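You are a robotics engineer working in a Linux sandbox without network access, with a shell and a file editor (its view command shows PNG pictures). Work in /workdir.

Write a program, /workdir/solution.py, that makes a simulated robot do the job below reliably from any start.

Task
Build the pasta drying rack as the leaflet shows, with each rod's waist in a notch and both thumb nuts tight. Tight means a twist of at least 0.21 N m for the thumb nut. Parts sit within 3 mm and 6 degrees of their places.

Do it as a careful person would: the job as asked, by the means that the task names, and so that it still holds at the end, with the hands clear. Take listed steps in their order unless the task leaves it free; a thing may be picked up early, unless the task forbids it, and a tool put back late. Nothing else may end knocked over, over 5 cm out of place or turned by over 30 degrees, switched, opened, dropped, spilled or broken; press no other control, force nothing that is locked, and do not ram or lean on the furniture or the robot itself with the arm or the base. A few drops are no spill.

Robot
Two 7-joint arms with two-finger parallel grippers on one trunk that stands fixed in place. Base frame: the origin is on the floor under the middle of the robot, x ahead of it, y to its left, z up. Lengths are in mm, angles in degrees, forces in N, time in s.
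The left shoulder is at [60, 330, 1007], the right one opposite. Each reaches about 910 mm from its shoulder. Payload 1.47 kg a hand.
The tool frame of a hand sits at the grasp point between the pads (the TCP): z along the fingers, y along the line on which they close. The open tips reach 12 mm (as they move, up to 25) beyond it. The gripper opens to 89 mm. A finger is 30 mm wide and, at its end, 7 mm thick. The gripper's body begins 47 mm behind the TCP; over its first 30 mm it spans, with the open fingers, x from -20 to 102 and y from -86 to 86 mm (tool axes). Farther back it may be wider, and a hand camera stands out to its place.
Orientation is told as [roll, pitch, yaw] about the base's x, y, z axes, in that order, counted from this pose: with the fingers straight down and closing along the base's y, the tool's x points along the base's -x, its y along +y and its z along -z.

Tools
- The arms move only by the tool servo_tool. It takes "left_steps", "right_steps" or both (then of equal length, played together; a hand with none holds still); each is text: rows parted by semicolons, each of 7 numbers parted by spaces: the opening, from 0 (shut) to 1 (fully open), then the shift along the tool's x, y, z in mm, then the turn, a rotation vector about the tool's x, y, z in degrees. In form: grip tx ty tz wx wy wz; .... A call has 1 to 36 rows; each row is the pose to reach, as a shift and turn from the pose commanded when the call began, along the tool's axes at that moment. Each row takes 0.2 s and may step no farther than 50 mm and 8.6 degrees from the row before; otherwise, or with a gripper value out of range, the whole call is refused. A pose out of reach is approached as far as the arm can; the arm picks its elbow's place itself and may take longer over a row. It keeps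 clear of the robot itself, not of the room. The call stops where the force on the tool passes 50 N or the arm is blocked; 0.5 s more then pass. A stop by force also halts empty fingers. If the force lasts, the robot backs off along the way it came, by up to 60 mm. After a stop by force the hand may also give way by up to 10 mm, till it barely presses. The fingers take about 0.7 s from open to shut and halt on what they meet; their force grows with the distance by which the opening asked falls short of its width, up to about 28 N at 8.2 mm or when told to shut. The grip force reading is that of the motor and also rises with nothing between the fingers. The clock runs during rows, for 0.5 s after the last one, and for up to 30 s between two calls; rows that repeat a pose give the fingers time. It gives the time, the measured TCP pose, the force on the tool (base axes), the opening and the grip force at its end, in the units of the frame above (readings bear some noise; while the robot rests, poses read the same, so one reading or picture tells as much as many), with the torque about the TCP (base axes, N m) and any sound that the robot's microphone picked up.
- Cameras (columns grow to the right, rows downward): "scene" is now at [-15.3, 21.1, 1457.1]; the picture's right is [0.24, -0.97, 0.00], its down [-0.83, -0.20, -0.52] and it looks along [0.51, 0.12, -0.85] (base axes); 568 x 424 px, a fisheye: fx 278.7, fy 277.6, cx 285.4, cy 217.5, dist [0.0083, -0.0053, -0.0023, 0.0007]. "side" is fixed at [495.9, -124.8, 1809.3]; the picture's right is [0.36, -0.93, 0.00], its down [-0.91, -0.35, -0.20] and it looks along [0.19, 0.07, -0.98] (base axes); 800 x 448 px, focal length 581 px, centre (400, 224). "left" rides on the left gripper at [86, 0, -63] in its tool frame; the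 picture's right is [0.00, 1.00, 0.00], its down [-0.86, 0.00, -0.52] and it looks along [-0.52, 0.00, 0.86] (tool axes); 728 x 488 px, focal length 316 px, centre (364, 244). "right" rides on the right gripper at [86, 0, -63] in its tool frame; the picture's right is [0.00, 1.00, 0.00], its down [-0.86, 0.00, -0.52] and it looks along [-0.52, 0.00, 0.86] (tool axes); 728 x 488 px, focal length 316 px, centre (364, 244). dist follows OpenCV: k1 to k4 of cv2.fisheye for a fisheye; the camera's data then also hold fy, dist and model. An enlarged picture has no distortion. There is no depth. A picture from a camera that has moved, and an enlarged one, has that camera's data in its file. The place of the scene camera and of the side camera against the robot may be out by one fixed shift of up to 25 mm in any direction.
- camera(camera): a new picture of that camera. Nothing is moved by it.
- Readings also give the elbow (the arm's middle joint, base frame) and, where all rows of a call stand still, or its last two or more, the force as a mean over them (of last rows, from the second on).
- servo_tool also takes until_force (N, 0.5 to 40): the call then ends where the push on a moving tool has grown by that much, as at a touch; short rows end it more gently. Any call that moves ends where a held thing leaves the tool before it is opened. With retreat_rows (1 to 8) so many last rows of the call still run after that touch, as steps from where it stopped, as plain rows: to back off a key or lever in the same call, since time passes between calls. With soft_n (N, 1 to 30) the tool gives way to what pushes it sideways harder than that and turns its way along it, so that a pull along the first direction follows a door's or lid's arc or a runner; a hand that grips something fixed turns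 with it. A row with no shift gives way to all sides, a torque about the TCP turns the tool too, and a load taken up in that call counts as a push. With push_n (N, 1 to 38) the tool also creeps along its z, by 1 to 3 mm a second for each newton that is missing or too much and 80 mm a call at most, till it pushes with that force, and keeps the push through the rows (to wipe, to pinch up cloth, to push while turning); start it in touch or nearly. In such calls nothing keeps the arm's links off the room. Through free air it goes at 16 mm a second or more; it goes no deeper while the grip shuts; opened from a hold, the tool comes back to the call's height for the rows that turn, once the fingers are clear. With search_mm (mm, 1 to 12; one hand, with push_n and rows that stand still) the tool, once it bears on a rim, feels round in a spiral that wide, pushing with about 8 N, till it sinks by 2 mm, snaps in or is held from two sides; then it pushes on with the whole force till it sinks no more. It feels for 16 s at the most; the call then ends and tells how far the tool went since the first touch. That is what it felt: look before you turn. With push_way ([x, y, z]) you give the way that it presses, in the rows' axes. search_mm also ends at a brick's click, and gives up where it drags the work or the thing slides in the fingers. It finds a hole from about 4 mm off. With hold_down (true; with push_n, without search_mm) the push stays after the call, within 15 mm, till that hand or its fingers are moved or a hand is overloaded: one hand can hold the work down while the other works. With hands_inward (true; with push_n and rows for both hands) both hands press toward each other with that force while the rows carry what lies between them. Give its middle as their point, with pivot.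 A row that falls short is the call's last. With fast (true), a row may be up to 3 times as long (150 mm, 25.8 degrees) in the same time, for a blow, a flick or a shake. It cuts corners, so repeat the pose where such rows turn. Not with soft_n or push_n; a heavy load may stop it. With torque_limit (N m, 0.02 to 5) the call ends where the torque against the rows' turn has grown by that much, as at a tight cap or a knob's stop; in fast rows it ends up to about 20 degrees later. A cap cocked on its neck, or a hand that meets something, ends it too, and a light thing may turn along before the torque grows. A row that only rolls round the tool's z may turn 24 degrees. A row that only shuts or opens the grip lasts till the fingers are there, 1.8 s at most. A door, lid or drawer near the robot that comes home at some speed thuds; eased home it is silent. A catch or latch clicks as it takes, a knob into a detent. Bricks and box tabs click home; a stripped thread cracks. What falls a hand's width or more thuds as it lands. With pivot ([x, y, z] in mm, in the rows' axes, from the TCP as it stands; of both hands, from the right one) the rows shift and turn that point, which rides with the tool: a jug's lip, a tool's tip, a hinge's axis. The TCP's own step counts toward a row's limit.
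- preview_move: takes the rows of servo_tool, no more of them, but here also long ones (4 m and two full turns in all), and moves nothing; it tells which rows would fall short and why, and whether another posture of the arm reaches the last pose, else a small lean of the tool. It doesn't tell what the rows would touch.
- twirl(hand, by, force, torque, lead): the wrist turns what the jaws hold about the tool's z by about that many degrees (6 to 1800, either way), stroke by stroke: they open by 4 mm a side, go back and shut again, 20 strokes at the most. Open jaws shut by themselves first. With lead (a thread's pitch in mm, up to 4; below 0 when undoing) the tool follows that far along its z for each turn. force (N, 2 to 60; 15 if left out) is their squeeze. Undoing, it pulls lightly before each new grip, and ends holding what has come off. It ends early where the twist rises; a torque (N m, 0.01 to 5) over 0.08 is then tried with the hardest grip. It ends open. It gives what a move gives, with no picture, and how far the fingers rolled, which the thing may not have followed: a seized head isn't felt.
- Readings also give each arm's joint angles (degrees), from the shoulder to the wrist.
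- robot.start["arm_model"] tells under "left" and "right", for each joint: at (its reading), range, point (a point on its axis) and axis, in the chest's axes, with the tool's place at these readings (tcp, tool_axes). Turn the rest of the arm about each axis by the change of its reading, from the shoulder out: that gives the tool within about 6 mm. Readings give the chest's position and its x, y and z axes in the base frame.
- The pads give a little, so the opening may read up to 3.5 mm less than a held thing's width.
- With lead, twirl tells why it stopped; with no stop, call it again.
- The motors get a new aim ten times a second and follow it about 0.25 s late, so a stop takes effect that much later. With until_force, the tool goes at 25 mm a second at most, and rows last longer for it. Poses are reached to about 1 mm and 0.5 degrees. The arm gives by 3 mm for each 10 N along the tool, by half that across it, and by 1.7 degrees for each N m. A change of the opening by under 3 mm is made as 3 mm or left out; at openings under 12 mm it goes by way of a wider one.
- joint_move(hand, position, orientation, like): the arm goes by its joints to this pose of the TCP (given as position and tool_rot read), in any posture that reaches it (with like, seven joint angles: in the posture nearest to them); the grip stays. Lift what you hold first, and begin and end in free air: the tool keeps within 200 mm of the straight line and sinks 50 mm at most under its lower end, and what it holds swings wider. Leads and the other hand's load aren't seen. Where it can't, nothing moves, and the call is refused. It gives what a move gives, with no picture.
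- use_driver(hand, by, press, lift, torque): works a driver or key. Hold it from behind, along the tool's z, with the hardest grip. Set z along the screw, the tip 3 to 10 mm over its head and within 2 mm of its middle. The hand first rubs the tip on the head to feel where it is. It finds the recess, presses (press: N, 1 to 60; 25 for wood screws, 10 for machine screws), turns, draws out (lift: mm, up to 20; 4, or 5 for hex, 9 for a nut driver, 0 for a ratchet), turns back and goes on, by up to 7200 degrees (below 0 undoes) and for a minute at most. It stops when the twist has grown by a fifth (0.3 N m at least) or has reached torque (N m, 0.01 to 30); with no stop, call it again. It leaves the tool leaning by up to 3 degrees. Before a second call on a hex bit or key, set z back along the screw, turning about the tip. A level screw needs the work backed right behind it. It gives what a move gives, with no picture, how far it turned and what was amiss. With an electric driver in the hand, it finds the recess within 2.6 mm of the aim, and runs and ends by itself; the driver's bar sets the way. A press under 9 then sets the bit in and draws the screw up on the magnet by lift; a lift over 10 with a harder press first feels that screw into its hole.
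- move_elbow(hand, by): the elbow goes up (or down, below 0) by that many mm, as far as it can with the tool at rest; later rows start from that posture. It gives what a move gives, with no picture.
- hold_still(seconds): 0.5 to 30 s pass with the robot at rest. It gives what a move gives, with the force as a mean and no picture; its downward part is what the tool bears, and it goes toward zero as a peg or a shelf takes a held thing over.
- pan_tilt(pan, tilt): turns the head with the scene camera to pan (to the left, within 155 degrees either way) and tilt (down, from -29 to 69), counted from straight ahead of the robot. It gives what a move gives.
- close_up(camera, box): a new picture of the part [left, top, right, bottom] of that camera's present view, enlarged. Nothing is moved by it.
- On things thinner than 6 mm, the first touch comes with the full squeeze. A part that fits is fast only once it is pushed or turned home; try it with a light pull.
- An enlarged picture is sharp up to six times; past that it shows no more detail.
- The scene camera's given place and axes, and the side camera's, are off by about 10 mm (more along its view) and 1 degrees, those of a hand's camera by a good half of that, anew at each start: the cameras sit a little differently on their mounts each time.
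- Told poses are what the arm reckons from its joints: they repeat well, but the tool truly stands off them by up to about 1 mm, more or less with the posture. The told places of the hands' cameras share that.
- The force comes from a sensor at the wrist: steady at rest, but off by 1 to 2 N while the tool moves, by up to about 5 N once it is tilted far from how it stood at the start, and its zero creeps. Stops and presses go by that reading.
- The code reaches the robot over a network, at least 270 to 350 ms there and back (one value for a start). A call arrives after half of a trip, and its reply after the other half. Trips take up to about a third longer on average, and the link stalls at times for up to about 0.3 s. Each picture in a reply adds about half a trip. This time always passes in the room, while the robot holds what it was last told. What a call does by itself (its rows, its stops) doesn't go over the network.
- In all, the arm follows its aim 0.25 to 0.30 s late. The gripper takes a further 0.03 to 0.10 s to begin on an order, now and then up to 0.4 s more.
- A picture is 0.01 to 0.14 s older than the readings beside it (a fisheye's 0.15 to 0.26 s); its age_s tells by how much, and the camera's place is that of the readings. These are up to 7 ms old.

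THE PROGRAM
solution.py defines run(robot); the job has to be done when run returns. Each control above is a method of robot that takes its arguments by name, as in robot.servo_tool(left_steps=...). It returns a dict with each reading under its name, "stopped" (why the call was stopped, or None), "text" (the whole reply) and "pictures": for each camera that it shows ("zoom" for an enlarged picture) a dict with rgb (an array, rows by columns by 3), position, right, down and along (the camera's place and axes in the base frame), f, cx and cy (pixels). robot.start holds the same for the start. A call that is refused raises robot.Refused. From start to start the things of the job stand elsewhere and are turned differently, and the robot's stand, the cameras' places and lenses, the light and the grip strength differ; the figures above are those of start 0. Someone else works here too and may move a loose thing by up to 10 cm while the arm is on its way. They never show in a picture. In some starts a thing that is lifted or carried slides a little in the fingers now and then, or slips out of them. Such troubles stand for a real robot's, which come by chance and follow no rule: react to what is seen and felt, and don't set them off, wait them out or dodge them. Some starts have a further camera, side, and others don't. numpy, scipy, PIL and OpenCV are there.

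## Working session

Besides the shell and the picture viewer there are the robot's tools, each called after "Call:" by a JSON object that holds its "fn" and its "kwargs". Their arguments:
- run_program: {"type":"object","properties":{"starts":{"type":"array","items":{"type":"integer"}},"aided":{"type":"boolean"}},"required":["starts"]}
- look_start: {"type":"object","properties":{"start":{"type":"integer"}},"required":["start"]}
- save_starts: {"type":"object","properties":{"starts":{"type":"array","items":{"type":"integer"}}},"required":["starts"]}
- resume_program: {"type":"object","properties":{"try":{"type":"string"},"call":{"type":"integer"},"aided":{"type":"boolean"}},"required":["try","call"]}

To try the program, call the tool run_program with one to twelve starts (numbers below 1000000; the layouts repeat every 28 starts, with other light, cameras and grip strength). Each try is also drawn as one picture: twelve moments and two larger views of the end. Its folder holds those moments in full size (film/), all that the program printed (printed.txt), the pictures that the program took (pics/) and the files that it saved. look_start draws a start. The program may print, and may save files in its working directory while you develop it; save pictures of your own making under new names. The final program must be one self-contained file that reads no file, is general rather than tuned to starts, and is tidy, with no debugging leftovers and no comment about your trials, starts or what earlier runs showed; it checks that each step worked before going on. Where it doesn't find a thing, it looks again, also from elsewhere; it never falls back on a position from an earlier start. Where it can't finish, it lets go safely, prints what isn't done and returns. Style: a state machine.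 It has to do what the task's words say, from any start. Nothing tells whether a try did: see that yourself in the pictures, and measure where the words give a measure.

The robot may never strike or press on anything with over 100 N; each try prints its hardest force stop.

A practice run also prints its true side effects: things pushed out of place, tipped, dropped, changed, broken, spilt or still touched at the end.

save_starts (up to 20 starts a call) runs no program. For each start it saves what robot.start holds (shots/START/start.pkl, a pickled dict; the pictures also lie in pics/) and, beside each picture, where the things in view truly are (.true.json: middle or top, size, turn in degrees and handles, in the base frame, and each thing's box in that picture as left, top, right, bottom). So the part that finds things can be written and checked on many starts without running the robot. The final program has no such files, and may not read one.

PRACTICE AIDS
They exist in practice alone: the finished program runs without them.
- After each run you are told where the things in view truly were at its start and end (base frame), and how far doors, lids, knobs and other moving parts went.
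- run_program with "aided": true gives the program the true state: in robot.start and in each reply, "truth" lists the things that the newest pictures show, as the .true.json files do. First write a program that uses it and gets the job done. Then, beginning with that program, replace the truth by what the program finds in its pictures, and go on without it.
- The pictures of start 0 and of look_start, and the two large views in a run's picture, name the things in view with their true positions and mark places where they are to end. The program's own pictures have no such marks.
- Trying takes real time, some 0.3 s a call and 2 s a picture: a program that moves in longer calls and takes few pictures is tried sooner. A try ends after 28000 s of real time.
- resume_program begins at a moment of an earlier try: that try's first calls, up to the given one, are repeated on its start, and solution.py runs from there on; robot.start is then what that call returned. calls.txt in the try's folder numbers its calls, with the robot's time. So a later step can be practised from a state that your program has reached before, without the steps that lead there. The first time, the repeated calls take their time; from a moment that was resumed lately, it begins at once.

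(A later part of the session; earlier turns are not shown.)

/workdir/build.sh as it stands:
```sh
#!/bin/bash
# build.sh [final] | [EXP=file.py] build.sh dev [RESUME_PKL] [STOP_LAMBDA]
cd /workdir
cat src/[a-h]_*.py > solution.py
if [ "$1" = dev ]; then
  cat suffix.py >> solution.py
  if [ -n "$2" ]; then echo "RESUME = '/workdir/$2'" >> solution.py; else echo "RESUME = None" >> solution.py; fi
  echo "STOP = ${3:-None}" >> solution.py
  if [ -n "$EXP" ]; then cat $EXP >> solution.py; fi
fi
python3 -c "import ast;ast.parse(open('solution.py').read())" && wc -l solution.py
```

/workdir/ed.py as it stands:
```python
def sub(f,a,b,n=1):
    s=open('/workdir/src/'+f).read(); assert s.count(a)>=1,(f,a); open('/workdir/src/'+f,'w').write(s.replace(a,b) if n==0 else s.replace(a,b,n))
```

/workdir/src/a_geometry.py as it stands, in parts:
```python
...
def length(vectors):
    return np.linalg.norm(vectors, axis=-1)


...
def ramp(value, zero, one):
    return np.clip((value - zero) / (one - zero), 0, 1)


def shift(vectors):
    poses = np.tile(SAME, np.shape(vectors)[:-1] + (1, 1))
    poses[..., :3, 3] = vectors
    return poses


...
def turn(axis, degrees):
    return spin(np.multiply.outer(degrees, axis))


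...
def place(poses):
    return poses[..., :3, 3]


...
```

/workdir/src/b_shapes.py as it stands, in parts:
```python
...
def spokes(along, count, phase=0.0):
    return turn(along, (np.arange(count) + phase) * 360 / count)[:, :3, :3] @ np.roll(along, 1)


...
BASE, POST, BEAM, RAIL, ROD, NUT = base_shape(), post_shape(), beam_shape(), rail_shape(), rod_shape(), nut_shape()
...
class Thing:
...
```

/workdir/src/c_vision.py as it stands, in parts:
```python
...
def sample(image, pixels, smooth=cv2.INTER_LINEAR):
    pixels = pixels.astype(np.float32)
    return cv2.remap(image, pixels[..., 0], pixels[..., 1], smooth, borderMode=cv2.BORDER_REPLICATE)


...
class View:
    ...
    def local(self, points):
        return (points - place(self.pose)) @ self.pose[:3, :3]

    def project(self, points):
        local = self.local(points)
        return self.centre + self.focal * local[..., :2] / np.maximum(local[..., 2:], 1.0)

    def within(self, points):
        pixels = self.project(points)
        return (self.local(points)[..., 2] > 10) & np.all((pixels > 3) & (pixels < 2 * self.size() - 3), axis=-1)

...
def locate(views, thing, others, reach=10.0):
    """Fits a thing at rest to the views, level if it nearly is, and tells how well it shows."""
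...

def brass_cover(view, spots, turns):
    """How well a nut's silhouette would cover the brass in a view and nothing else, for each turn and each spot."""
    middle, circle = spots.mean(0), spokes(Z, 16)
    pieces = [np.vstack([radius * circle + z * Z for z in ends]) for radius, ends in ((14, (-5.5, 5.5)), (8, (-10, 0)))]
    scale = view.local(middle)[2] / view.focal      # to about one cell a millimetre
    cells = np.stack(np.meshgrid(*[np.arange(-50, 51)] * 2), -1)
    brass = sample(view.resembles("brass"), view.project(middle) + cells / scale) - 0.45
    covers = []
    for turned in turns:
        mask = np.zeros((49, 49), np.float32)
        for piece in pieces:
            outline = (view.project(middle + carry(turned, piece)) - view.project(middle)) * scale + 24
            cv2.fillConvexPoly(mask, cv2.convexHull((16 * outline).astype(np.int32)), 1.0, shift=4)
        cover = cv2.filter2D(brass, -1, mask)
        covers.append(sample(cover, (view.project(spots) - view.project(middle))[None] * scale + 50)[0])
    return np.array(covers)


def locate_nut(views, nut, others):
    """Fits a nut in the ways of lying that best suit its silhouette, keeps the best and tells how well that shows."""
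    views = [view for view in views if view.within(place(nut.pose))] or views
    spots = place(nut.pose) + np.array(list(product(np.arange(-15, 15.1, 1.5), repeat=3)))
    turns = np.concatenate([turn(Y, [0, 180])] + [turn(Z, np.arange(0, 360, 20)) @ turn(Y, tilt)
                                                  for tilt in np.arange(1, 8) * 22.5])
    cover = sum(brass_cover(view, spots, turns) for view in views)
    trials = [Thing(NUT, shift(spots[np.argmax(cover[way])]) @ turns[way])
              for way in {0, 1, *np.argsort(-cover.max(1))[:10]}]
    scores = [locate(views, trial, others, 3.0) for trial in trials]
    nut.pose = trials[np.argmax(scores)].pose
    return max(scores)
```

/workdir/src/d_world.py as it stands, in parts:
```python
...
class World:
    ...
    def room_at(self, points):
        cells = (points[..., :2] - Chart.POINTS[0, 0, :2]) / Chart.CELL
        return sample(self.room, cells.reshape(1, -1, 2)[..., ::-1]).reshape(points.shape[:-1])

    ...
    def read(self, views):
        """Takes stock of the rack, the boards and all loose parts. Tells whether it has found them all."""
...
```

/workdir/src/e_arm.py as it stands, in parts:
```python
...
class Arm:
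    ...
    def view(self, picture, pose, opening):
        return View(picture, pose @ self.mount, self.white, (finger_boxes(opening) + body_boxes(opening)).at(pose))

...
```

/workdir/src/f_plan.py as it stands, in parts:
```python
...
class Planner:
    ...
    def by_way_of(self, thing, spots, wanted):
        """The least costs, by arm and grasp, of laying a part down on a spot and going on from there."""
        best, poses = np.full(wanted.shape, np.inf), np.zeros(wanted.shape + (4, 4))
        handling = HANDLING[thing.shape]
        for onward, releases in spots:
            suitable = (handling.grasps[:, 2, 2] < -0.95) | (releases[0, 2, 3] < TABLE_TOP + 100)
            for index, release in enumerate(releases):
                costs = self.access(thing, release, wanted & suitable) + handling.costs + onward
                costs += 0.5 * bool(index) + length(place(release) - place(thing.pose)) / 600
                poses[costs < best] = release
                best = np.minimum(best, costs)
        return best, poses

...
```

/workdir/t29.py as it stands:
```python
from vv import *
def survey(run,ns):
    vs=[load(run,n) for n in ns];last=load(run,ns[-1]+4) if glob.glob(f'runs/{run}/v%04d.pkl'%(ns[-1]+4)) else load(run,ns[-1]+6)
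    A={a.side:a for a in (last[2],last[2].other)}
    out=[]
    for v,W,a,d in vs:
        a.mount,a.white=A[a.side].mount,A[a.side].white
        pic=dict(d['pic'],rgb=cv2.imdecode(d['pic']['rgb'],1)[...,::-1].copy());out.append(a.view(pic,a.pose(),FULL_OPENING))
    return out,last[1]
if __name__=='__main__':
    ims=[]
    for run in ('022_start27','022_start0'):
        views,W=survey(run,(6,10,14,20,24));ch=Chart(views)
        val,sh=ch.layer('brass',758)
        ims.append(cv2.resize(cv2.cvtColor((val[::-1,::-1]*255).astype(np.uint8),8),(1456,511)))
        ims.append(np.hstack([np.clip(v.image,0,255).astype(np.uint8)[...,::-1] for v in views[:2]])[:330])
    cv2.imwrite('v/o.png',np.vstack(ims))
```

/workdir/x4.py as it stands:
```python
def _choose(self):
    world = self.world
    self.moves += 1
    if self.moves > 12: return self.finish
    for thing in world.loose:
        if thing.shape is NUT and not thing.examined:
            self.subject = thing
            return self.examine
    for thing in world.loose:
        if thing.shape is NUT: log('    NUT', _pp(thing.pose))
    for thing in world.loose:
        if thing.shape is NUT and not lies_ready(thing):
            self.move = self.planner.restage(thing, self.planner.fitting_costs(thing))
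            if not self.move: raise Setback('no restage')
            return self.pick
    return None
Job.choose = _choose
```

View /workdir/v/o.png

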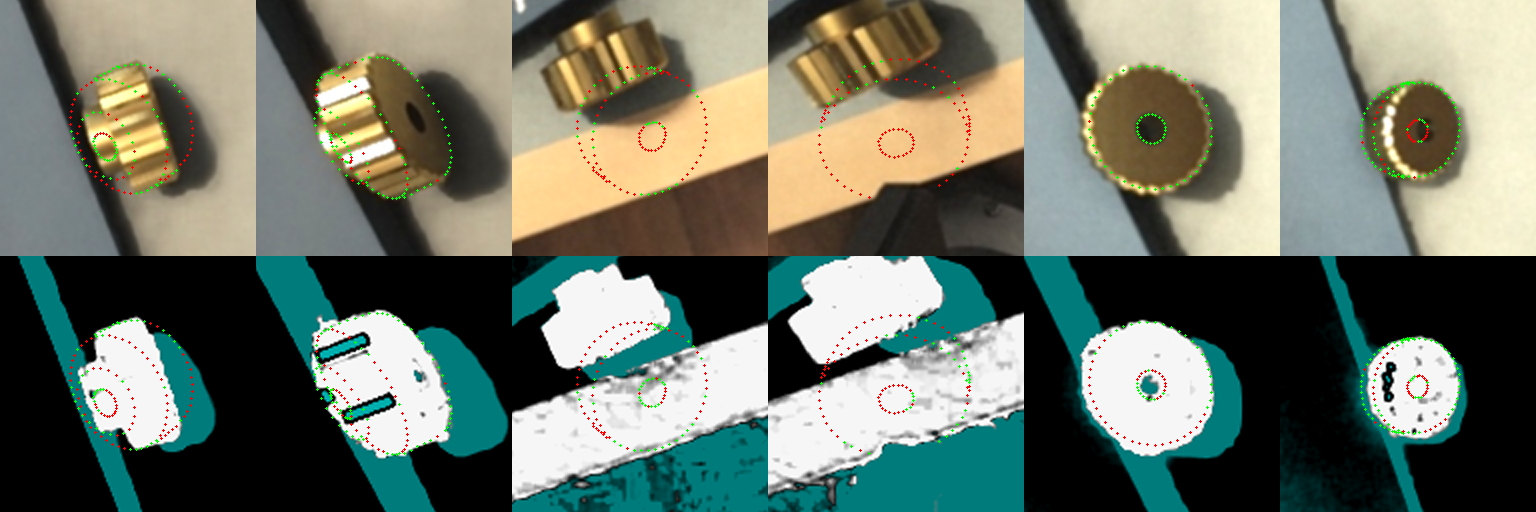

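```bash
cd /workdir && python3 - <<'EOF'
s=open('src/c_vision.py').read()
i=s.index('def brass_cover(')
s=s[:i]+'''def brass_cover(view, spots, turns):
    """How well a nut's silhouette would be filled with brass and end there, for each turn and each spot."""
    middle, circle = spots.mean(0), spokes(Z, 16)
    pieces = [np.vstack([radius * circle + z * Z for z in ends]) for radius, ends in ((14, (-5, 5)), (8, (-10, 0)))]
    centre, scale = view.project(middle), 1.5 * view.local(middle)[2] / view.focal      # in cells of 2/3 mm
    brass = cv2.morphologyEx(np.maximum(view.materials["brass"], view.materials["glare"]), cv2.MORPH_CLOSE, None)
    brass = sample(brass, centre + np.stack(np.meshgrid(*[np.arange(-70, 71)] * 2), -1) / scale) - 0.5
    covers = []
    for turned in turns:
        mask = np.zeros((71, 71), np.float32)
        for piece in pieces:
            outline = (view.project(middle + piece @ turned[:3, :3].T) - centre) * scale + 35
            cv2.fillConvexPoly(mask, cv2.convexHull((16 * outline).astype(np.int32)), 1.0, shift=4)
        around = cv2.dilate(mask, None, iterations=4) - mask
        cover = cv2.filter2D(brass, -1, mask / mask.sum() - around / around.sum())
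        covers.append(sample(cover, (view.project(spots) - centre)[None] * scale + 70)[0])
    return np.array(covers)


def locate_nut(views, nut, others):
    """Fits a nut in the ways of lying that best suit its silhouette, keeps the best and tells how well that shows."""
    views = [view for view in views if view.within(place(nut.pose))] or views
    spots = place(nut.pose) + np.array(list(product(np.arange(-15, 15.1, 1.2), repeat=3)))
    turns = np.concatenate([turn(Y, [0, 180])] + [turn(Z, np.arange(0, 360, 20)) @ turn(Y, tilt)
                                                  for tilt in np.arange(1, 8) * 22.5])
    cover = sum(brass_cover(view, spots, turns) for view in views)
    trials = [Thing(NUT, shift(spots[np.argmax(cover[way])]) @ turns[way])
              for way in {0, 1, *np.argsort(-cover.max(1))[:10]}]
    scores = [locate(views, trial, others, 3.0) for trial in trials]
    covers = [np.mean([brass_cover(view, place(t.pose)[None], [t.pose]) for view in views]) for t in trials]
    best = np.argmax(np.add(scores, covers))
    nut.pose = trials[best].pose
    return scores[best]
'''
open('src/c_vision.py','w').write(s)
EOF
python3 t31.py 022_start0 022_start10 022_start26 022_start11 022_start16 | sed 's/  */ /g'
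```

```text
022_start0 survey 16s ['e[-0. 0. 1.] tilt 0/0 0.80', 'e[0. 1. 1.] tilt 90/90 0.80']
 34 e[0. 0. 2.] tilt 90/90 0.82 | 74 e[0. 0. 2.] tilt 90/90 0.82 | 114 e[-0. 0. 2.] tilt 90/90 0.81 | 155 e[-0. -0. 2.] tilt 90/90 0.81
022_start10 survey 20s ['e[0. 1. 2.] tilt 26/25 0.88', 'e[ 1. -0. 0.] tilt 90/90 0.83']
 34 e[-0. 0. 1.] tilt 23/25 0.86 | 42 e[ 0. -1. 1.] tilt 90/90 0.77 | 93 e[ 0. -1. 2.] tilt 180/180 0.87 | 101 e[ 0. -1. 1.] tilt 90/90 0.78 | 166 e[ 1. -0. 1.] tilt 180/180 0.88 | 174 e[ 0. -1. 2.] tilt 90/90 0.81
022_start26 survey 19s ['e[ 0. -0. -1.] tilt 0/0 0.92', 'e[ 1. -0. -0.] tilt 180/180 0.87']
 34 e[-0. -0. 0.] tilt 0/0 0.72 | 42 e[-0. -0. 0.] tilt 180/180 0.83 | 107 e[-0. 0. -1.] tilt 0/0 0.73 | 115 e[ 0. -1. 0.] tilt 90/90 0.79
022_start11 survey 16s ['e[-1. 0. 1.] tilt 0/0 0.95', 'e[-0. 0. 1.] tilt 25/26 0.89']
 34 e[-1. -0. 0.] tilt 0/0 0.88 | 42 e[-0. 0. 0.] tilt 24/26 0.85 | 76 e[-0. -1. 1.] tilt 0/0 0.80
022_start16 survey 17s ['e[-1. -1. 0.] tilt 0/0 0.91', 'e[-0. -1. 2.] tilt 30/27 0.88']
 34 e[-0. -0. 0.] tilt 0/0 0.82 | 42 e[-0. -1. 0.] tilt 25/27 0.86 | 79 e[ 0. -0. -0.] tilt 0/0 0.88
```

```bash
cd /workdir && python3 - <<'EOF'
from ed import sub
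sub('f_plan.py','''                costs += 0.5 * bool(index) + length(place(release) - place(thing.pose)) / 600
''','''                costs += 0.5 * bool(index) + length(place(release) - place(thing.pose)) / 600
                costs += 0.8 * ramp(self.world.room_at(place(release)), 100, 30)
''')
EOF
EXP=x4.py ./build.sh dev "" "lambda job,name: job.setbacks>=4"
```

```text
2216 solution.py
```

Call:
{"fn": "run_program", "kwargs": {"starts": [0,10,26], "aided": true}}

```text
start 0: the program ran to its end; ended at 136 s after 76 calls; force stops 0; side effects: none; picture: runs/023_start0/film.png
truly, at the start (base frame, mm): pasta rack base middle [762.0, -49.0, 754.0], turned -91.0 degrees; square post middle [707.0, -358.0, 771.0], turned -90.0 degrees; square post middle [707.0, -408.0, 771.0], turned -90.0 degrees; notched beam middle [705.0, -246.0, 770.0], turned 0.0 degrees; clamp rail middle [705.0, -304.0, 766.0], turned 0.0 degrees; drying rod middle [675.0, 369.0, 768.0], turned -82.0 degrees; drying rod middle [679.0, 338.0, 768.0], turned -82.0 degrees; drying rod middle [683.0, 308.0, 768.0], turned -82.0 degrees; drying rod middle [688.0, 277.0, 768.0], turned -82.0 degrees; drying rod middle [692.0, 246.0, 768.0], turned -82.0 degrees; drying rod middle [696.0, 215.0, 768.0], turned -82.0 degrees; drying rod middle [700.0, 185.0, 768.0], turned -82.0 degrees; drying rod middle [704.0, 154.0, 768.0], turned -82.0 degrees; thumb nut middle [696.0, -493.0, 753.0], turned -1.0 degrees; thumb nut middle [776.0, -511.0, 748.0], turned 28.0 degrees; rack rod board middle [690.0, 261.0, 754.0], turned -82.0 degrees
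truly, at the end (base frame, mm): pasta rack base middle [762.0, -49.0, 754.0], turned -91.0 degrees; square post middle [707.0, -358.0, 771.0], turned -90.0 degrees; square post middle [707.0, -408.0, 771.0], turned -90.0 degrees; notched beam middle [705.0, -246.0, 770.0], turned 0.0 degrees; clamp rail middle [705.0, -304.0, 766.0], turned 0.0 degrees; drying rod middle [675.0, 369.0, 768.0], turned -82.0 degrees; drying rod middle [679.0, 338.0, 768.0], turned -82.0 degrees; drying rod middle [683.0, 308.0, 768.0], turned -82.0 degrees; drying rod middle [688.0, 277.0, 768.0], turned -82.0 degrees; drying rod middle [692.0, 246.0, 768.0], turned -82.0 degrees; drying rod middle [696.0, 215.0, 768.0], turned -82.0 degrees; drying rod middle [700.0, 185.0, 768.0], turned -82.0 degrees; drying rod middle [704.0, 154.0, 768.0], turned -82.0 degrees; thumb nut middle [637.0, -522.0, 748.0], turned 126.0 degrees; thumb nut middle [776.0, -511.0, 748.0], turned 28.0 degrees; rack frame board middle [705.0, -350.0, 750.0], turned -90.0 degrees
calls 76 real 175

start 10: the program ran to its end; ended at 196 s after 110 calls; force stops 0; side effects: none; picture: runs/023_start10/film.png
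truly, at the start (base frame, mm): pasta rack base middle [751.0, -97.0, 754.0], turned -88.0 degrees; square post middle [705.0, -424.0, 771.0], turned -78.0 degrees; square post middle [715.0, -473.0, 771.0], turned -78.0 degrees; notched beam middle [678.0, -315.0, 770.0], turned 12.0 degrees; clamp rail middle [691.0, -372.0, 766.0], turned 12.0 degrees; drying rod middle [697.0, 319.0, 768.0], turned -94.0 degrees; drying rod middle [695.0, 288.0, 768.0], turned -94.0 degrees; drying rod middle [693.0, 257.0, 768.0], turned -94.0 degrees; drying rod middle [691.0, 226.0, 768.0], turned -94.0 degrees; drying rod middle [688.0, 195.0, 768.0], turned -94.0 degrees; drying rod middle [686.0, 165.0, 768.0], turned -94.0 degrees; drying rod middle [684.0, 134.0, 768.0], turned -94.0 degrees; drying rod middle [682.0, 103.0, 768.0], turned -94.0 degrees; thumb nut middle [538.0, -468.0, 753.0], turned -85.0 degrees; thumb nut middle [831.0, -532.0, 751.0], turned -111.0 degrees
truly, at the end (base frame, mm): pasta rack base middle [751.0, -97.0, 754.0], turned -88.0 degrees; square post middle [705.0, -424.0, 771.0], turned -78.0 degrees; square post middle [715.0, -473.0, 771.0], turned -78.0 degrees; notched beam middle [678.0, -315.0, 770.0], turned 12.0 degrees; clamp rail middle [691.0, -372.0, 766.0], turned 12.0 degrees; drying rod middle [697.0, 319.0, 768.0], turned -94.0 degrees; drying rod middle [695.0, 288.0, 768.0], turned -94.0 degrees; drying rod middle [693.0, 257.0, 768.0], turned -94.0 degrees; drying rod middle [691.0, 226.0, 768.0], turned -94.0 degrees; drying rod middle [688.0, 195.0, 768.0], turned -94.0 degrees; drying rod middle [686.0, 165.0, 768.0], turned -94.0 degrees; drying rod middle [684.0, 134.0, 768.0], turned -94.0 degrees; drying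 rod middle [682.0, 103.0, 768.0], turned -94.0 degrees; thumb nut middle [641.0, -695.0, 748.0], turned 27.0 degrees; thumb nut middle [641.0, -599.0, 748.0], turned -83.0 degrees; rack frame board middle [700.0, -416.0, 750.0], turned -78.0 degrees
calls 110 real 251

start 26: the program ran to its end; ended at 550 s after 268 calls; force stops 0; side effects: none; picture: runs/023_start26/film.png
truly, at the start (base frame, mm): pasta rack base middle [745.0, -243.0, 754.0], turned -91.0 degrees; square post middle [727.0, -572.0, 771.0], turned -93.0 degrees; square post middle [725.0, -622.0, 771.0], turned -93.0 degrees; notched beam middle [730.0, -460.0, 770.0], turned -3.0 degrees; clamp rail middle [727.0, -518.0, 766.0], turned -3.0 degrees; drying rod middle [687.0, 196.0, 768.0], turned -88.0 degrees; drying rod middle [688.0, 165.0, 768.0], turned -88.0 degrees; drying rod middle [689.0, 134.0, 768.0], turned -88.0 degrees; drying rod middle [690.0, 103.0, 768.0], turned -88.0 degrees; drying rod middle [691.0, 72.0, 768.0], turned -88.0 degrees; drying rod middle [692.0, 41.0, 768.0], turned -88.0 degrees; drying rod middle [693.0, 10.0, 768.0], turned -88.0 degrees; drying rod middle [694.0, -21.0, 768.0], turned -88.0 degrees; thumb nut middle [790.0, -734.0, 748.0], turned 124.0 degrees; thumb nut middle [570.0, -700.0, 748.0], turned 161.0 degrees
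truly, at the end (base frame, mm): pasta rack base middle [745.0, -243.0, 754.0], turned -91.0 degrees; square post middle [727.0, -572.0, 771.0], turned -93.0 degrees; square post middle [725.0, -622.0, 771.0], turned -93.0 degrees; notched beam middle [730.0, -460.0, 770.0], turned -3.0 degrees; clamp rail middle [727.0, -518.0, 766.0], turned -3.0 degrees; drying rod middle [687.0, 196.0, 768.0], turned -88.0 degrees; drying rod middle [688.0, 165.0, 768.0], turned -88.0 degrees; drying rod middle [689.0, 134.0, 768.0], turned -88.0 degrees; drying rod middle [690.0, 103.0, 768.0], turned -88.0 degrees; drying rod middle [691.0, 72.0, 768.0], turned -88.0 degrees; drying rod middle [692.0, 41.0, 768.0], turned -88.0 degrees; drying rod middle [693.0, 10.0, 768.0], turned -88.0 degrees; drying rod middle [694.0, -21.0, 768.0], turned -88.0 degrees; thumb nut middle [641.0, 256.0, 748.0], turned -82.0 degrees; thumb nut middle [570.0, -700.0, 748.0], turned 161.0 degrees; rack rod board middle [691.0, 88.0, 754.0], turned -88.0 degrees
Setback in set_down: the nut slipped out of the fingers.
calls 268 real 749
```

```bash
cd /workdir && ls && wc -l src/* && cat build.sh && cat lg.sh && W=200 ./lg.sh 023_start26 | head -150
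```

```text
ba.pkl
build.sh
dev.py
dev_core.py
ed.py
fing_lines.npy
lg.sh
mont.py
old
pics
runs
shots
solution.py
src
start0
suffix.py
t1.py
t10.py
t11.py
t12.out
t12.py
t12a.out
t12b.out
t12w.py
t13.py
t14.py
t15.py
t16.py
t17.py
t2.py
t20.py
t21.py
t22.py
t23.py
t24.py
t25.py
t26.py
t27.py
t28.py
t29.py
t3.py
t30.py
t31.py
t32.py
t4.py
t5.py
t6.py
t7.py
t8.py
t9.py
tab.py
v
vv.py
x1.py
x2.py
x3.py
x4.py
   181 src/a_geometry.py
   186 src/b_shapes.py
   345 src/c_vision.py
   257 src/d_world.py
   479 src/e_arm.py
   327 src/f_plan.py
   301 src/g_job.py
    97 src/old_a.py
   113 src/old_b.py
  2286 total
#!/bin/bash
# build.sh [final] | [EXP=file.py] build.sh dev [RESUME_PKL] [STOP_LAMBDA]
cd /workdir
cat src/[a-h]_*.py > solution.py
if [ "$1" = dev ]; then
  cat suffix.py >> solution.py
  if [ -n "$2" ]; then echo "RESUME = '/workdir/$2'" >> solution.py; else echo "RESUME = None" >> solution.py; fi
  echo "STOP = ${3:-None}" >> solution.py
  if [ -n "$EXP" ]; then cat $EXP >> solution.py; fi
fi
python3 -c "import ast;ast.parse(open('solution.py').read())" && wc -l solution.py
#!/bin/bash
# lg.sh RUN [from_call to_call] : compact log
f=$(ls -d runs/$1*|head -1)/log.txt
if [ -z "$2" ]; then grep -E "^==|^!!|sits|holds|Error|Traceback" $f | cut -c1-${W:-130}; else
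awk -v a=$2 -v b=$3 '{ if (match($0,/#[0-9]+/)) n=substr($0,RSTART+1,RLENGTH-1)+0; else if (match($0,/call [0-9]+/)) n=substr($0,RSTART+5,RLENGTH-5)+0; if (n>=a && n<=b) print }' $f | sed -E "s/ j \[[^]]*\]//; s/\{'until_force': ([0-9.]+)\}/uf\1/; s/ +/ /g; s/, /,/g" | cut -c1-${W:-190}; fi
== start call 0 real 0 
== survey call 2 real 7 
== choose call 24 real 61 
== examine call 24 real 61 
== choose call 34 real 88 
== examine call 34 real 88 
== choose call 42 real 100 
== pick call 42 real 135 right nut -> [ 720.  -680.   766.8] x[ 0.     0.174 -0.985] z[-0.    -0.985 -0.174] g29
== set_down call 57 real 183 
== examine call 66 real 211 
== choose call 74 real 222 
== pick call 74 real 237 right nut -> [ 620. -660.  766.] x[-0. -0. -1.] z[-0. -1.  0.] g137
== set_down call 87 real 269 
== examine call 100 real 298 
== choose call 108 real 307 
== pick call 108 real 315 right nut -> [640.  260.  752.5] x[ 0.641  0.641 -0.423] z[0.299 0.299 0.906] g133
== set_down call 123 real 345 
!! SETBACK the nut slipped out of the fingers
== recover call 125 real 349 
== survey call 127 real 353 
== choose call 150 real 405 
== examine call 150 real 405 
== choose call 160 real 435 
== examine call 160 real 435 
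== choose call 168 real 447 
== pick call 168 real 483 right nut -> [ 720.  -680.   766.8] x[ 0.     0.174 -0.985] z[-0.    -0.985 -0.174] g29
== set_down call 181 real 526 
== examine call 189 real 549 
== choose call 197 real 560 
== pick call 197 real 578 right nut -> [ 620. -660.  766.] x[-0. -0. -1.] z[-0. -1.  0.] g137
== set_down call 211 real 618 
== examine call 224 real 649 
== choose call 232 real 658 
== pick call 232 real 666 right nut -> [640.  260.  752.5] x[ 0.     0.906 -0.423] z[0.    0.423 0.906] g131
== set_down call 244 real 690 
== examine call 257 real 730 
== choose call 268 real 749 
```

```bash
cd /workdir && cat src/a_geometry.py src/b_shapes.py
```

```text
"""Builds the pasta drying rack: posts, beam, rods, clamp rail and thumb nuts, in the leaflet's order.

The hands' cameras find the parts by fitting their known edges to the pictures. A planner picks a hand,
a grasp and a free path for each part, and sets a part down anew where no grasp leads to its place.
A state machine runs the steps, checks each one, and surveys the table again after any setback.
Lengths are in mm, angles in degrees, and poses are 4x4 matrices in the robot's base frame.
"""

from collections import namedtuple
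from contextlib import suppress
from itertools import chain, islice, product

import cv2
import numpy as np
from scipy.spatial.transform import Rotation

X, Y, Z = np.eye(3)
SAME = np.eye(4)


class Setback(Exception):
    """A step did not work."""


# ================================================================ geometry

def length(vectors):
    return np.linalg.norm(vectors, axis=-1)


def dot(a, b):
    return np.sum(a * b, axis=-1)


def unit(vectors):
    return vectors / np.maximum(length(vectors), 1e-9)[..., None]


def across(vectors, axes):
    """The direction of each vector once its share along the axis is taken away."""
    return unit(vectors - dot(vectors, axes)[..., None] * axes)


def angle_between(a, b):
    return np.degrees(np.arccos(np.clip(dot(unit(a), unit(b)), -1, 1)))


def bearing(vectors):
    return np.degrees(np.arctan2(vectors[..., 1], vectors[..., 0]))


def wrap(degrees, period=360.0):
    return (degrees + period / 2) % period - period / 2


def ramp(value, zero, one):
    return np.clip((value - zero) / (one - zero), 0, 1)


def shift(vectors):
    poses = np.tile(SAME, np.shape(vectors)[:-1] + (1, 1))
    poses[..., :3, 3] = vectors
    return poses


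def spin(vectors):
    """The poses of rotation vectors."""
    poses = np.tile(SAME, np.shape(vectors)[:-1] + (1, 1))
    turns = Rotation.from_rotvec(np.reshape(vectors, (-1, 3)), degrees=True)
    poses[..., :3, :3] = turns.as_matrix().reshape(poses[..., :3, :3].shape)
    return poses


def turn(axis, degrees):
    return spin(np.multiply.outer(degrees, axis))


def rotation_vector(poses):
    return Rotation.from_matrix(poses[..., :3, :3]).as_rotvec(degrees=True)


def frame(x, z, origin=(0, 0, 0)):
    """The pose with this x axis, and with its z axis as near to the given one as can be."""
    x = unit(np.asarray(x, float))
    z = across(np.asarray(z, float), x)
    pose = shift(origin)
    pose[:3, :3] = np.stack([x, np.cross(z, x), z], 1)
    return pose


def inverse(poses):
    return np.linalg.inv(poses)


def place(poses):
    return poses[..., :3, 3]


def axis(poses, index):
    return poses[..., :3, index]


def carry(pose, points):
    return points @ pose[:3, :3].T + pose[:3, 3]


def is_near(pose, other, distance, angle):
    error = inverse(pose) @ other
    return length(place(error)) < distance and length(rotation_vector(error)) < angle


def between(start, end, shares):
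    """The poses at so much of the straight way from one pose to another."""
    change = inverse(start) @ end
    return start @ shift(shares * place(change)) @ spin(shares * rotation_vector(change))


class Boxes:
    """A set of boxes, by the poses of their middles and their half sizes."""

    FAR = 40.0

    def __init__(self, poses=(), halves=()):
        self.poses, self.halves = np.reshape(poses, (-1, 4, 4)), np.reshape(halves, (-1, 3))

    @staticmethod
    def spanning(*spans):
        """Boxes from their ranges along x, y and z."""
        spans = np.array(spans, float)
        return Boxes(shift(spans.mean(2)), np.abs(np.diff(spans)) / 2)

    def __add__(self, other):
        return Boxes(np.concatenate([self.poses, other.poses]), np.concatenate([self.halves, other.halves]))

    def at(self, poses):
        """A copy of the set at each of the poses."""
        poses = np.reshape(poses, (-1, 1, 4, 4))
        return Boxes(poses @ self.poses, np.tile(self.halves, (len(poses), 1)))

    def grown(self, margin):
        return Boxes(self.poses, self.halves + margin)

    def corners(self):
        signs = np.array(list(product((-1, 1), repeat=3)))
        local = signs * self.halves[:, None]
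        return np.einsum("nij,nkj->nki", self.poses[:, :3, :3], local) + place(self.poses)[:, None]

    def extents(self):
        return np.einsum("nij,nj->ni", np.abs(self.poses[:, :3, :3]), self.halves)

    def gaps(self, other):
        """Each box's gap to another set, by separating axes: below zero where they overlap, FAR at most."""
        apart = np.abs(place(self.poses)[:, None] - place(other.poses)) - self.extents()[:, None] - other.extents()
        i, j = np.nonzero(apart.max(2) < self.FAR)
        back = self.poses[i, :3, :3].transpose(0, 2, 1)
        r = back @ other.poses[j, :3, :3]
        t = np.einsum("nij,nj->ni", back, place(other.poses)[j] - place(self.poses)[i])
        size, a, b = np.abs(r), self.halves[i], other.halves[j]
        one, two = [1, 2, 0], [2, 0, 1]
        own_faces = np.abs(t) - a - np.einsum("nij,nj->ni", size, b)
        other_faces = np.abs(np.einsum("nij,ni->nj", r, t)) - b - np.einsum("nij,ni->nj", size, a)
        edges = (np.abs(t[:, two, None] * r[:, one] - t[:, one, None] * r[:, two])
                 - a[:, one, None] * size[:, two] - a[:, two, None] * size[:, one]
                 - b[:, None, one] * size[:, :, two] - b[:, None, two] * size[:, :, one] - 1e-3)
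        edges /= np.sqrt(np.maximum(1 - r ** 2, 1e-12))
        gaps = np.full(len(self.poses), self.FAR)
        np.minimum.at(gaps, i, np.hstack([own_faces, other_faces, edges.reshape(-1, 9), apart[i, j]]).max(1))
        return gaps

    def gap(self, other):
        return self.gaps(other).min()

    def hide(self, eye, points):
        """Which of the points these boxes hide from the eye."""
        turns = self.poses[:, :3, :3]
        start = np.einsum("nji,nj->ni", turns, eye - place(self.poses))[:, None]
        rays = (points - eye) @ turns
        rays[np.abs(rays) < 1e-6] = 1e-6
        first, second = (-self.halves[:, None] - start) / rays, (self.halves[:, None] - start) / rays
        enter, leave = np.minimum(first, second).max(2), np.maximum(first, second).min(2)
        return ((enter < leave) & (leave > 0) & (enter < 1)).any(0)


# ================================================================ the shapes of things

TABLE_TOP = 740.0
STUD_OFFSET = 118.0     # from the rack's middle to a mortise, a stud or a hole
MORTISE_HALF = 11.55
MORTISE_DEPTH = 22.0
STUD_TIP = 142.5        # from the middle of a post's wood
NUT_RUN = 6.0           # how far a nut runs down its stud
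NOTCHES = 27.0 * (np.arange(8) - 3.5)

# An edge is a set of samples. Each is a row of its point, its tangent, the normals of its two faces, and the radius
# of the surface there: none at a sharp edge, while a rounded one shows only as an outline.


def line_edge(start, end, normal_a, normal_b, radius=0.0, spacing=3.0):
    start, end = np.array(start, float), np.array(end, float)
    count = max(2, int(length(end - start) / spacing))
    points = start + np.outer((np.arange(count) + 0.5) / count, end - start)
    return np.hstack([points, np.tile(np.r_[unit(end - start), unit(normal_a), unit(normal_b), radius], (count, 1))])


def rectangle_edges(x_range, y_range, z, face=1, wall=1, trim=1.0, spacing=3.0):
    """The rim of a level rectangle: face is -1 for an underside, wall is -1 for an opening."""
    (x0, x1), (y0, y1) = x_range, y_range
    edges = []
    for sign, x, y in ((-1, x0, y0), (1, x1, y1)):
        edges.append(line_edge((x0 + trim, y, z), (x1 - trim, y, z), face * Z, wall * sign * Y, 0, spacing))
        edges.append(line_edge((x, y0 + trim, z), (x, y1 - trim, z), face * Z, wall * sign * X, 0, spacing / 2))
    return edges


def spokes(along, count, phase=0.0):
    return turn(along, (np.arange(count) + phase) * 360 / count)[:, :3, :3] @ np.roll(along, 1)


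def ring_edge(centre, facing, radius, wall=1.0, count=24):
    """The rim of a disc, or with wall below 0 of a hole. The nearer wall is to 0, the less it shows from behind."""
    out = spokes(facing, count)
    return np.hstack([centre + radius * out, np.cross(facing, out), np.tile(facing, (count, 1)),
                      wall * out + np.sqrt(1 - wall ** 2) * facing, np.zeros((count, 1))])


def cylinder_edges(along, span, radius, spacing=3.0, sides=36):
    return [line_edge(span[0] * along + radius * out, span[1] * along + radius * out, before, after, radius, spacing)
            for out, before, after in zip(*(spokes(along, sides, phase) for phase in (0, -0.5, 0.5)))]


class Shape:
    """A kind of thing. Its x axis runs along it; the z axis of a nut, beam or rail points up in the rack."""

    def __init__(self, name, material, half, edges, extra=(), symmetries=(SAME,)):
        self.name, self.material, self.half = name, material, np.array(half, float)
        self.edges = np.vstack(edges)
        self.boxes = Boxes.spanning([(-h, h) for h in half], *extra)
        self.symmetries = np.reshape(symmetries, (-1, 4, 4))
        steps = [np.linspace(-0.6 * h, 0.6 * h, 3 + int(h / 10)) for h in half[:2]]
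        self.core = np.array([(x, y, 0) for x, y in product(*steps)])


def base_shape():
    edges = rectangle_edges((-140, 140), (-75, 75), 14, trim=20, spacing=5)
    for x in (-STUD_OFFSET, STUD_OFFSET):
        edges += rectangle_edges((x - MORTISE_HALF, x + MORTISE_HALF), (-MORTISE_HALF, MORTISE_HALF), 14,
                                 wall=-1, trim=2, spacing=2)
    return Shape("base", "dark", (140, 75, 14), edges)


def board_shape(name, ridges, y_range, top):
    edges = rectangle_edges((-155, 155), (-130, 130), 6, trim=12, spacing=8)
    return Shape(name, "board", (155, 130, 6), edges, [((x - 5, x + 5), y_range, (6, top)) for x in ridges])


def post_shape():
    edges = []
    for a, b in ((Y, Z), (Z, -Y), (-Y, -Z), (-Z, Y)):
        edges.append(line_edge(11 * (a + b) - 98 * X, 11 * (a + b) + 101 * X, a, b))
        edges.append(line_edge(11 * a - 9 * b + 102.5 * X, 11 * a + 9 * b + 102.5 * X, a, X, spacing=1.5))
        edges.append(line_edge(11 * a - 8 * b - 100.5 * X, 11 * a + 8 * b - 100.5 * X, a, a - X, spacing=2))
        edges.append(line_edge(9 * a - 8 * b - 102.5 * X, 9 * a + 8 * b - 102.5 * X, a - X, -X, spacing=2))
    stud = ((102.5, STUD_TIP), (-3, 3), (-3, 3))
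    return Shape("post", "light", (102.5, 11, 11), edges, [stud], turn(X, np.arange(4) * 90))


def hole_edges(half_height):
    return [ring_edge(x * X + half_height * up, up, 3.7, -0.2) for x in (-STUD_OFFSET, STUD_OFFSET) for up in (Z, -Z)]


def beam_shape():
    edges = rectangle_edges((-133, 133), (-15, 15), -10, face=-1) + hole_edges(10)
    for start, end in zip(np.r_[-133, NOTCHES + 6.0], np.r_[NOTCHES - 6.0, 133]):
        edges += rectangle_edges((start, end), (-15, 15), 10, trim=1.5)
    return Shape("beam", "dark", (133, 15, 10), edges, symmetries=turn(Z, [0, 180]))


def rail_shape():
    edges = hole_edges(6)
    for face in (1, -1):
        edges += rectangle_edges((-133, 133), (-13, 13), 6 * face, face)
    return Shape("rail", "dark", (133, 13, 6), edges, symmetries=turn(Z, [[0], [180]]) @ turn(X, [0, 180]))


def rod_shape():
    """Its outline darkens toward the rim, and so shows a little thinner than it is."""
    edges = cylinder_edges(X, (-15, 15), 3.7)
    for way in (X, -X):
        edges += cylinder_edges(way, (19, 117), 5.7, spacing=4)
        edges += [ring_edge(120 * way, way, 5.0), ring_edge(18 * way, -way, 6.0)]
    return Shape("rod", "light", (120, 6, 6), edges,
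                 symmetries=turn(Z, [[0], [180]]) @ turn(X, np.arange(-40, 41, 10)))


def nut_shape():
    """The origin is the middle of the knurl; the collar is below it."""
    edges = cylinder_edges(Z, (-5, 5), 13.7, spacing=1.5)
    edges += [ring_edge(5.4 * Z, Z, 13.3, count=48), ring_edge(-5.4 * Z, -Z, 13.3, count=48),
              ring_edge(-9.8 * Z, -Z, 7.8, 0.6), ring_edge(6 * Z, Z, 3.1, -0.2), ring_edge(-10 * Z, -Z, 3.1, -0.2)]
    collar = ((-8, 8), (-8, 8), (-10, -6))
    return Shape("nut", "brass", (14, 14, 6), edges, [collar], turn(Z, np.arange(24) * 15))


BASE, POST, BEAM, RAIL, ROD, NUT = base_shape(), post_shape(), beam_shape(), rail_shape(), rod_shape(), nut_shape()
STUD_END = Shape("stud", "steel", (0.5, 2, 2), [ring_edge(0 * X, X, 2.1, count=32)])
FRAME_BOARD = board_shape("frame board", (-75, 55), (-82, 125), 14)
ROD_BOARD = board_shape("rod board", (-85, 85), (-129, 129), 22)


class Thing:
    def __init__(self, shape, pose):
        self.shape, self.pose = shape, pose
        self.examined = False   # whether it has been looked at from close by where it lies

    def boxes(self):
        return self.shape.boxes.at(self.pose)


def boxes_of(things):
    return sum((thing.boxes() for thing in things), Boxes())


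# ================================================================ the gripper's shape

FULL_OPENING = 88.7
FINGER_HALF = 16.0
CAMERA_MOUNT = shift((86, 0, -63)) @ frame(Y, (-0.5173, 0, 0.8558))


def fingertip(opening):
    """How far the fingertips reach beyond the TCP."""
    return np.sqrt(55.0 ** 2 - (opening / 2 - 8.9) ** 2) - 30.0


def finger_boxes(opening):
    y, z = opening / 2, fingertip(opening)
    pieces = ((FINGER_HALF, 0, 7, 38, 0), (9, 7, 14, 40, 15), (19, 3, 30, 75, 39))
    return Boxes.spanning(*[((-half, half), (side * (y + inner), side * (y + outer)), (z - back, z - front))
                            for half, inner, outer, back, front in pieces for side in (-1, 1)])


def body_boxes(opening):
    links = max(opening / 2 + 42, 60)
    return Boxes.spanning(((-20, 20), (-links, links), (-100, -47)),
                          ((-40, 40), (-45, 45), (-170, -80)),
                          ((-58, -40), (-18, 18), (-130, -80)),
                          ((-47, 47), (-47, 47), (-250, -170)))


CAMERA_BOX = Boxes.spanning(((40, 104), (-25, 25), (-115, -45)))


def open_fingers_shape():
    """The outline of the open fingers as their camera sees it, in the tool frame."""
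    lines = (((16.4, -51.1, -6.9), (16.6, -50.88, 5.98)), ((8.54, -57.96, -24.41), (8.65, -57.75, -4.56)),
             ((15.99, -50.39, 8.97), (15.49, -46.57, 9.46)), ((9.86, -44.38, 9.86), (-10.3, -44.33, 9.73)),
             ((-14.09, -44.32, 5.53), (-14.09, -44.29, -24.3)))
    edges = []
    for line, side in product(lines, (1, -1)):
        start, end = np.array(line) * (1, side, 1)
        eye = across(place(CAMERA_MOUNT) - start, unit(end - start))
        out = side * np.cross(eye, unit(end - start))
        edges.append(line_edge(start, end, out + eye, out - eye, 0.01, length(end - start) / 12))
    return Shape("fingers", "black", (16, 58, 12), edges)


OPEN_FINGERS = open_fingers_shape()
```

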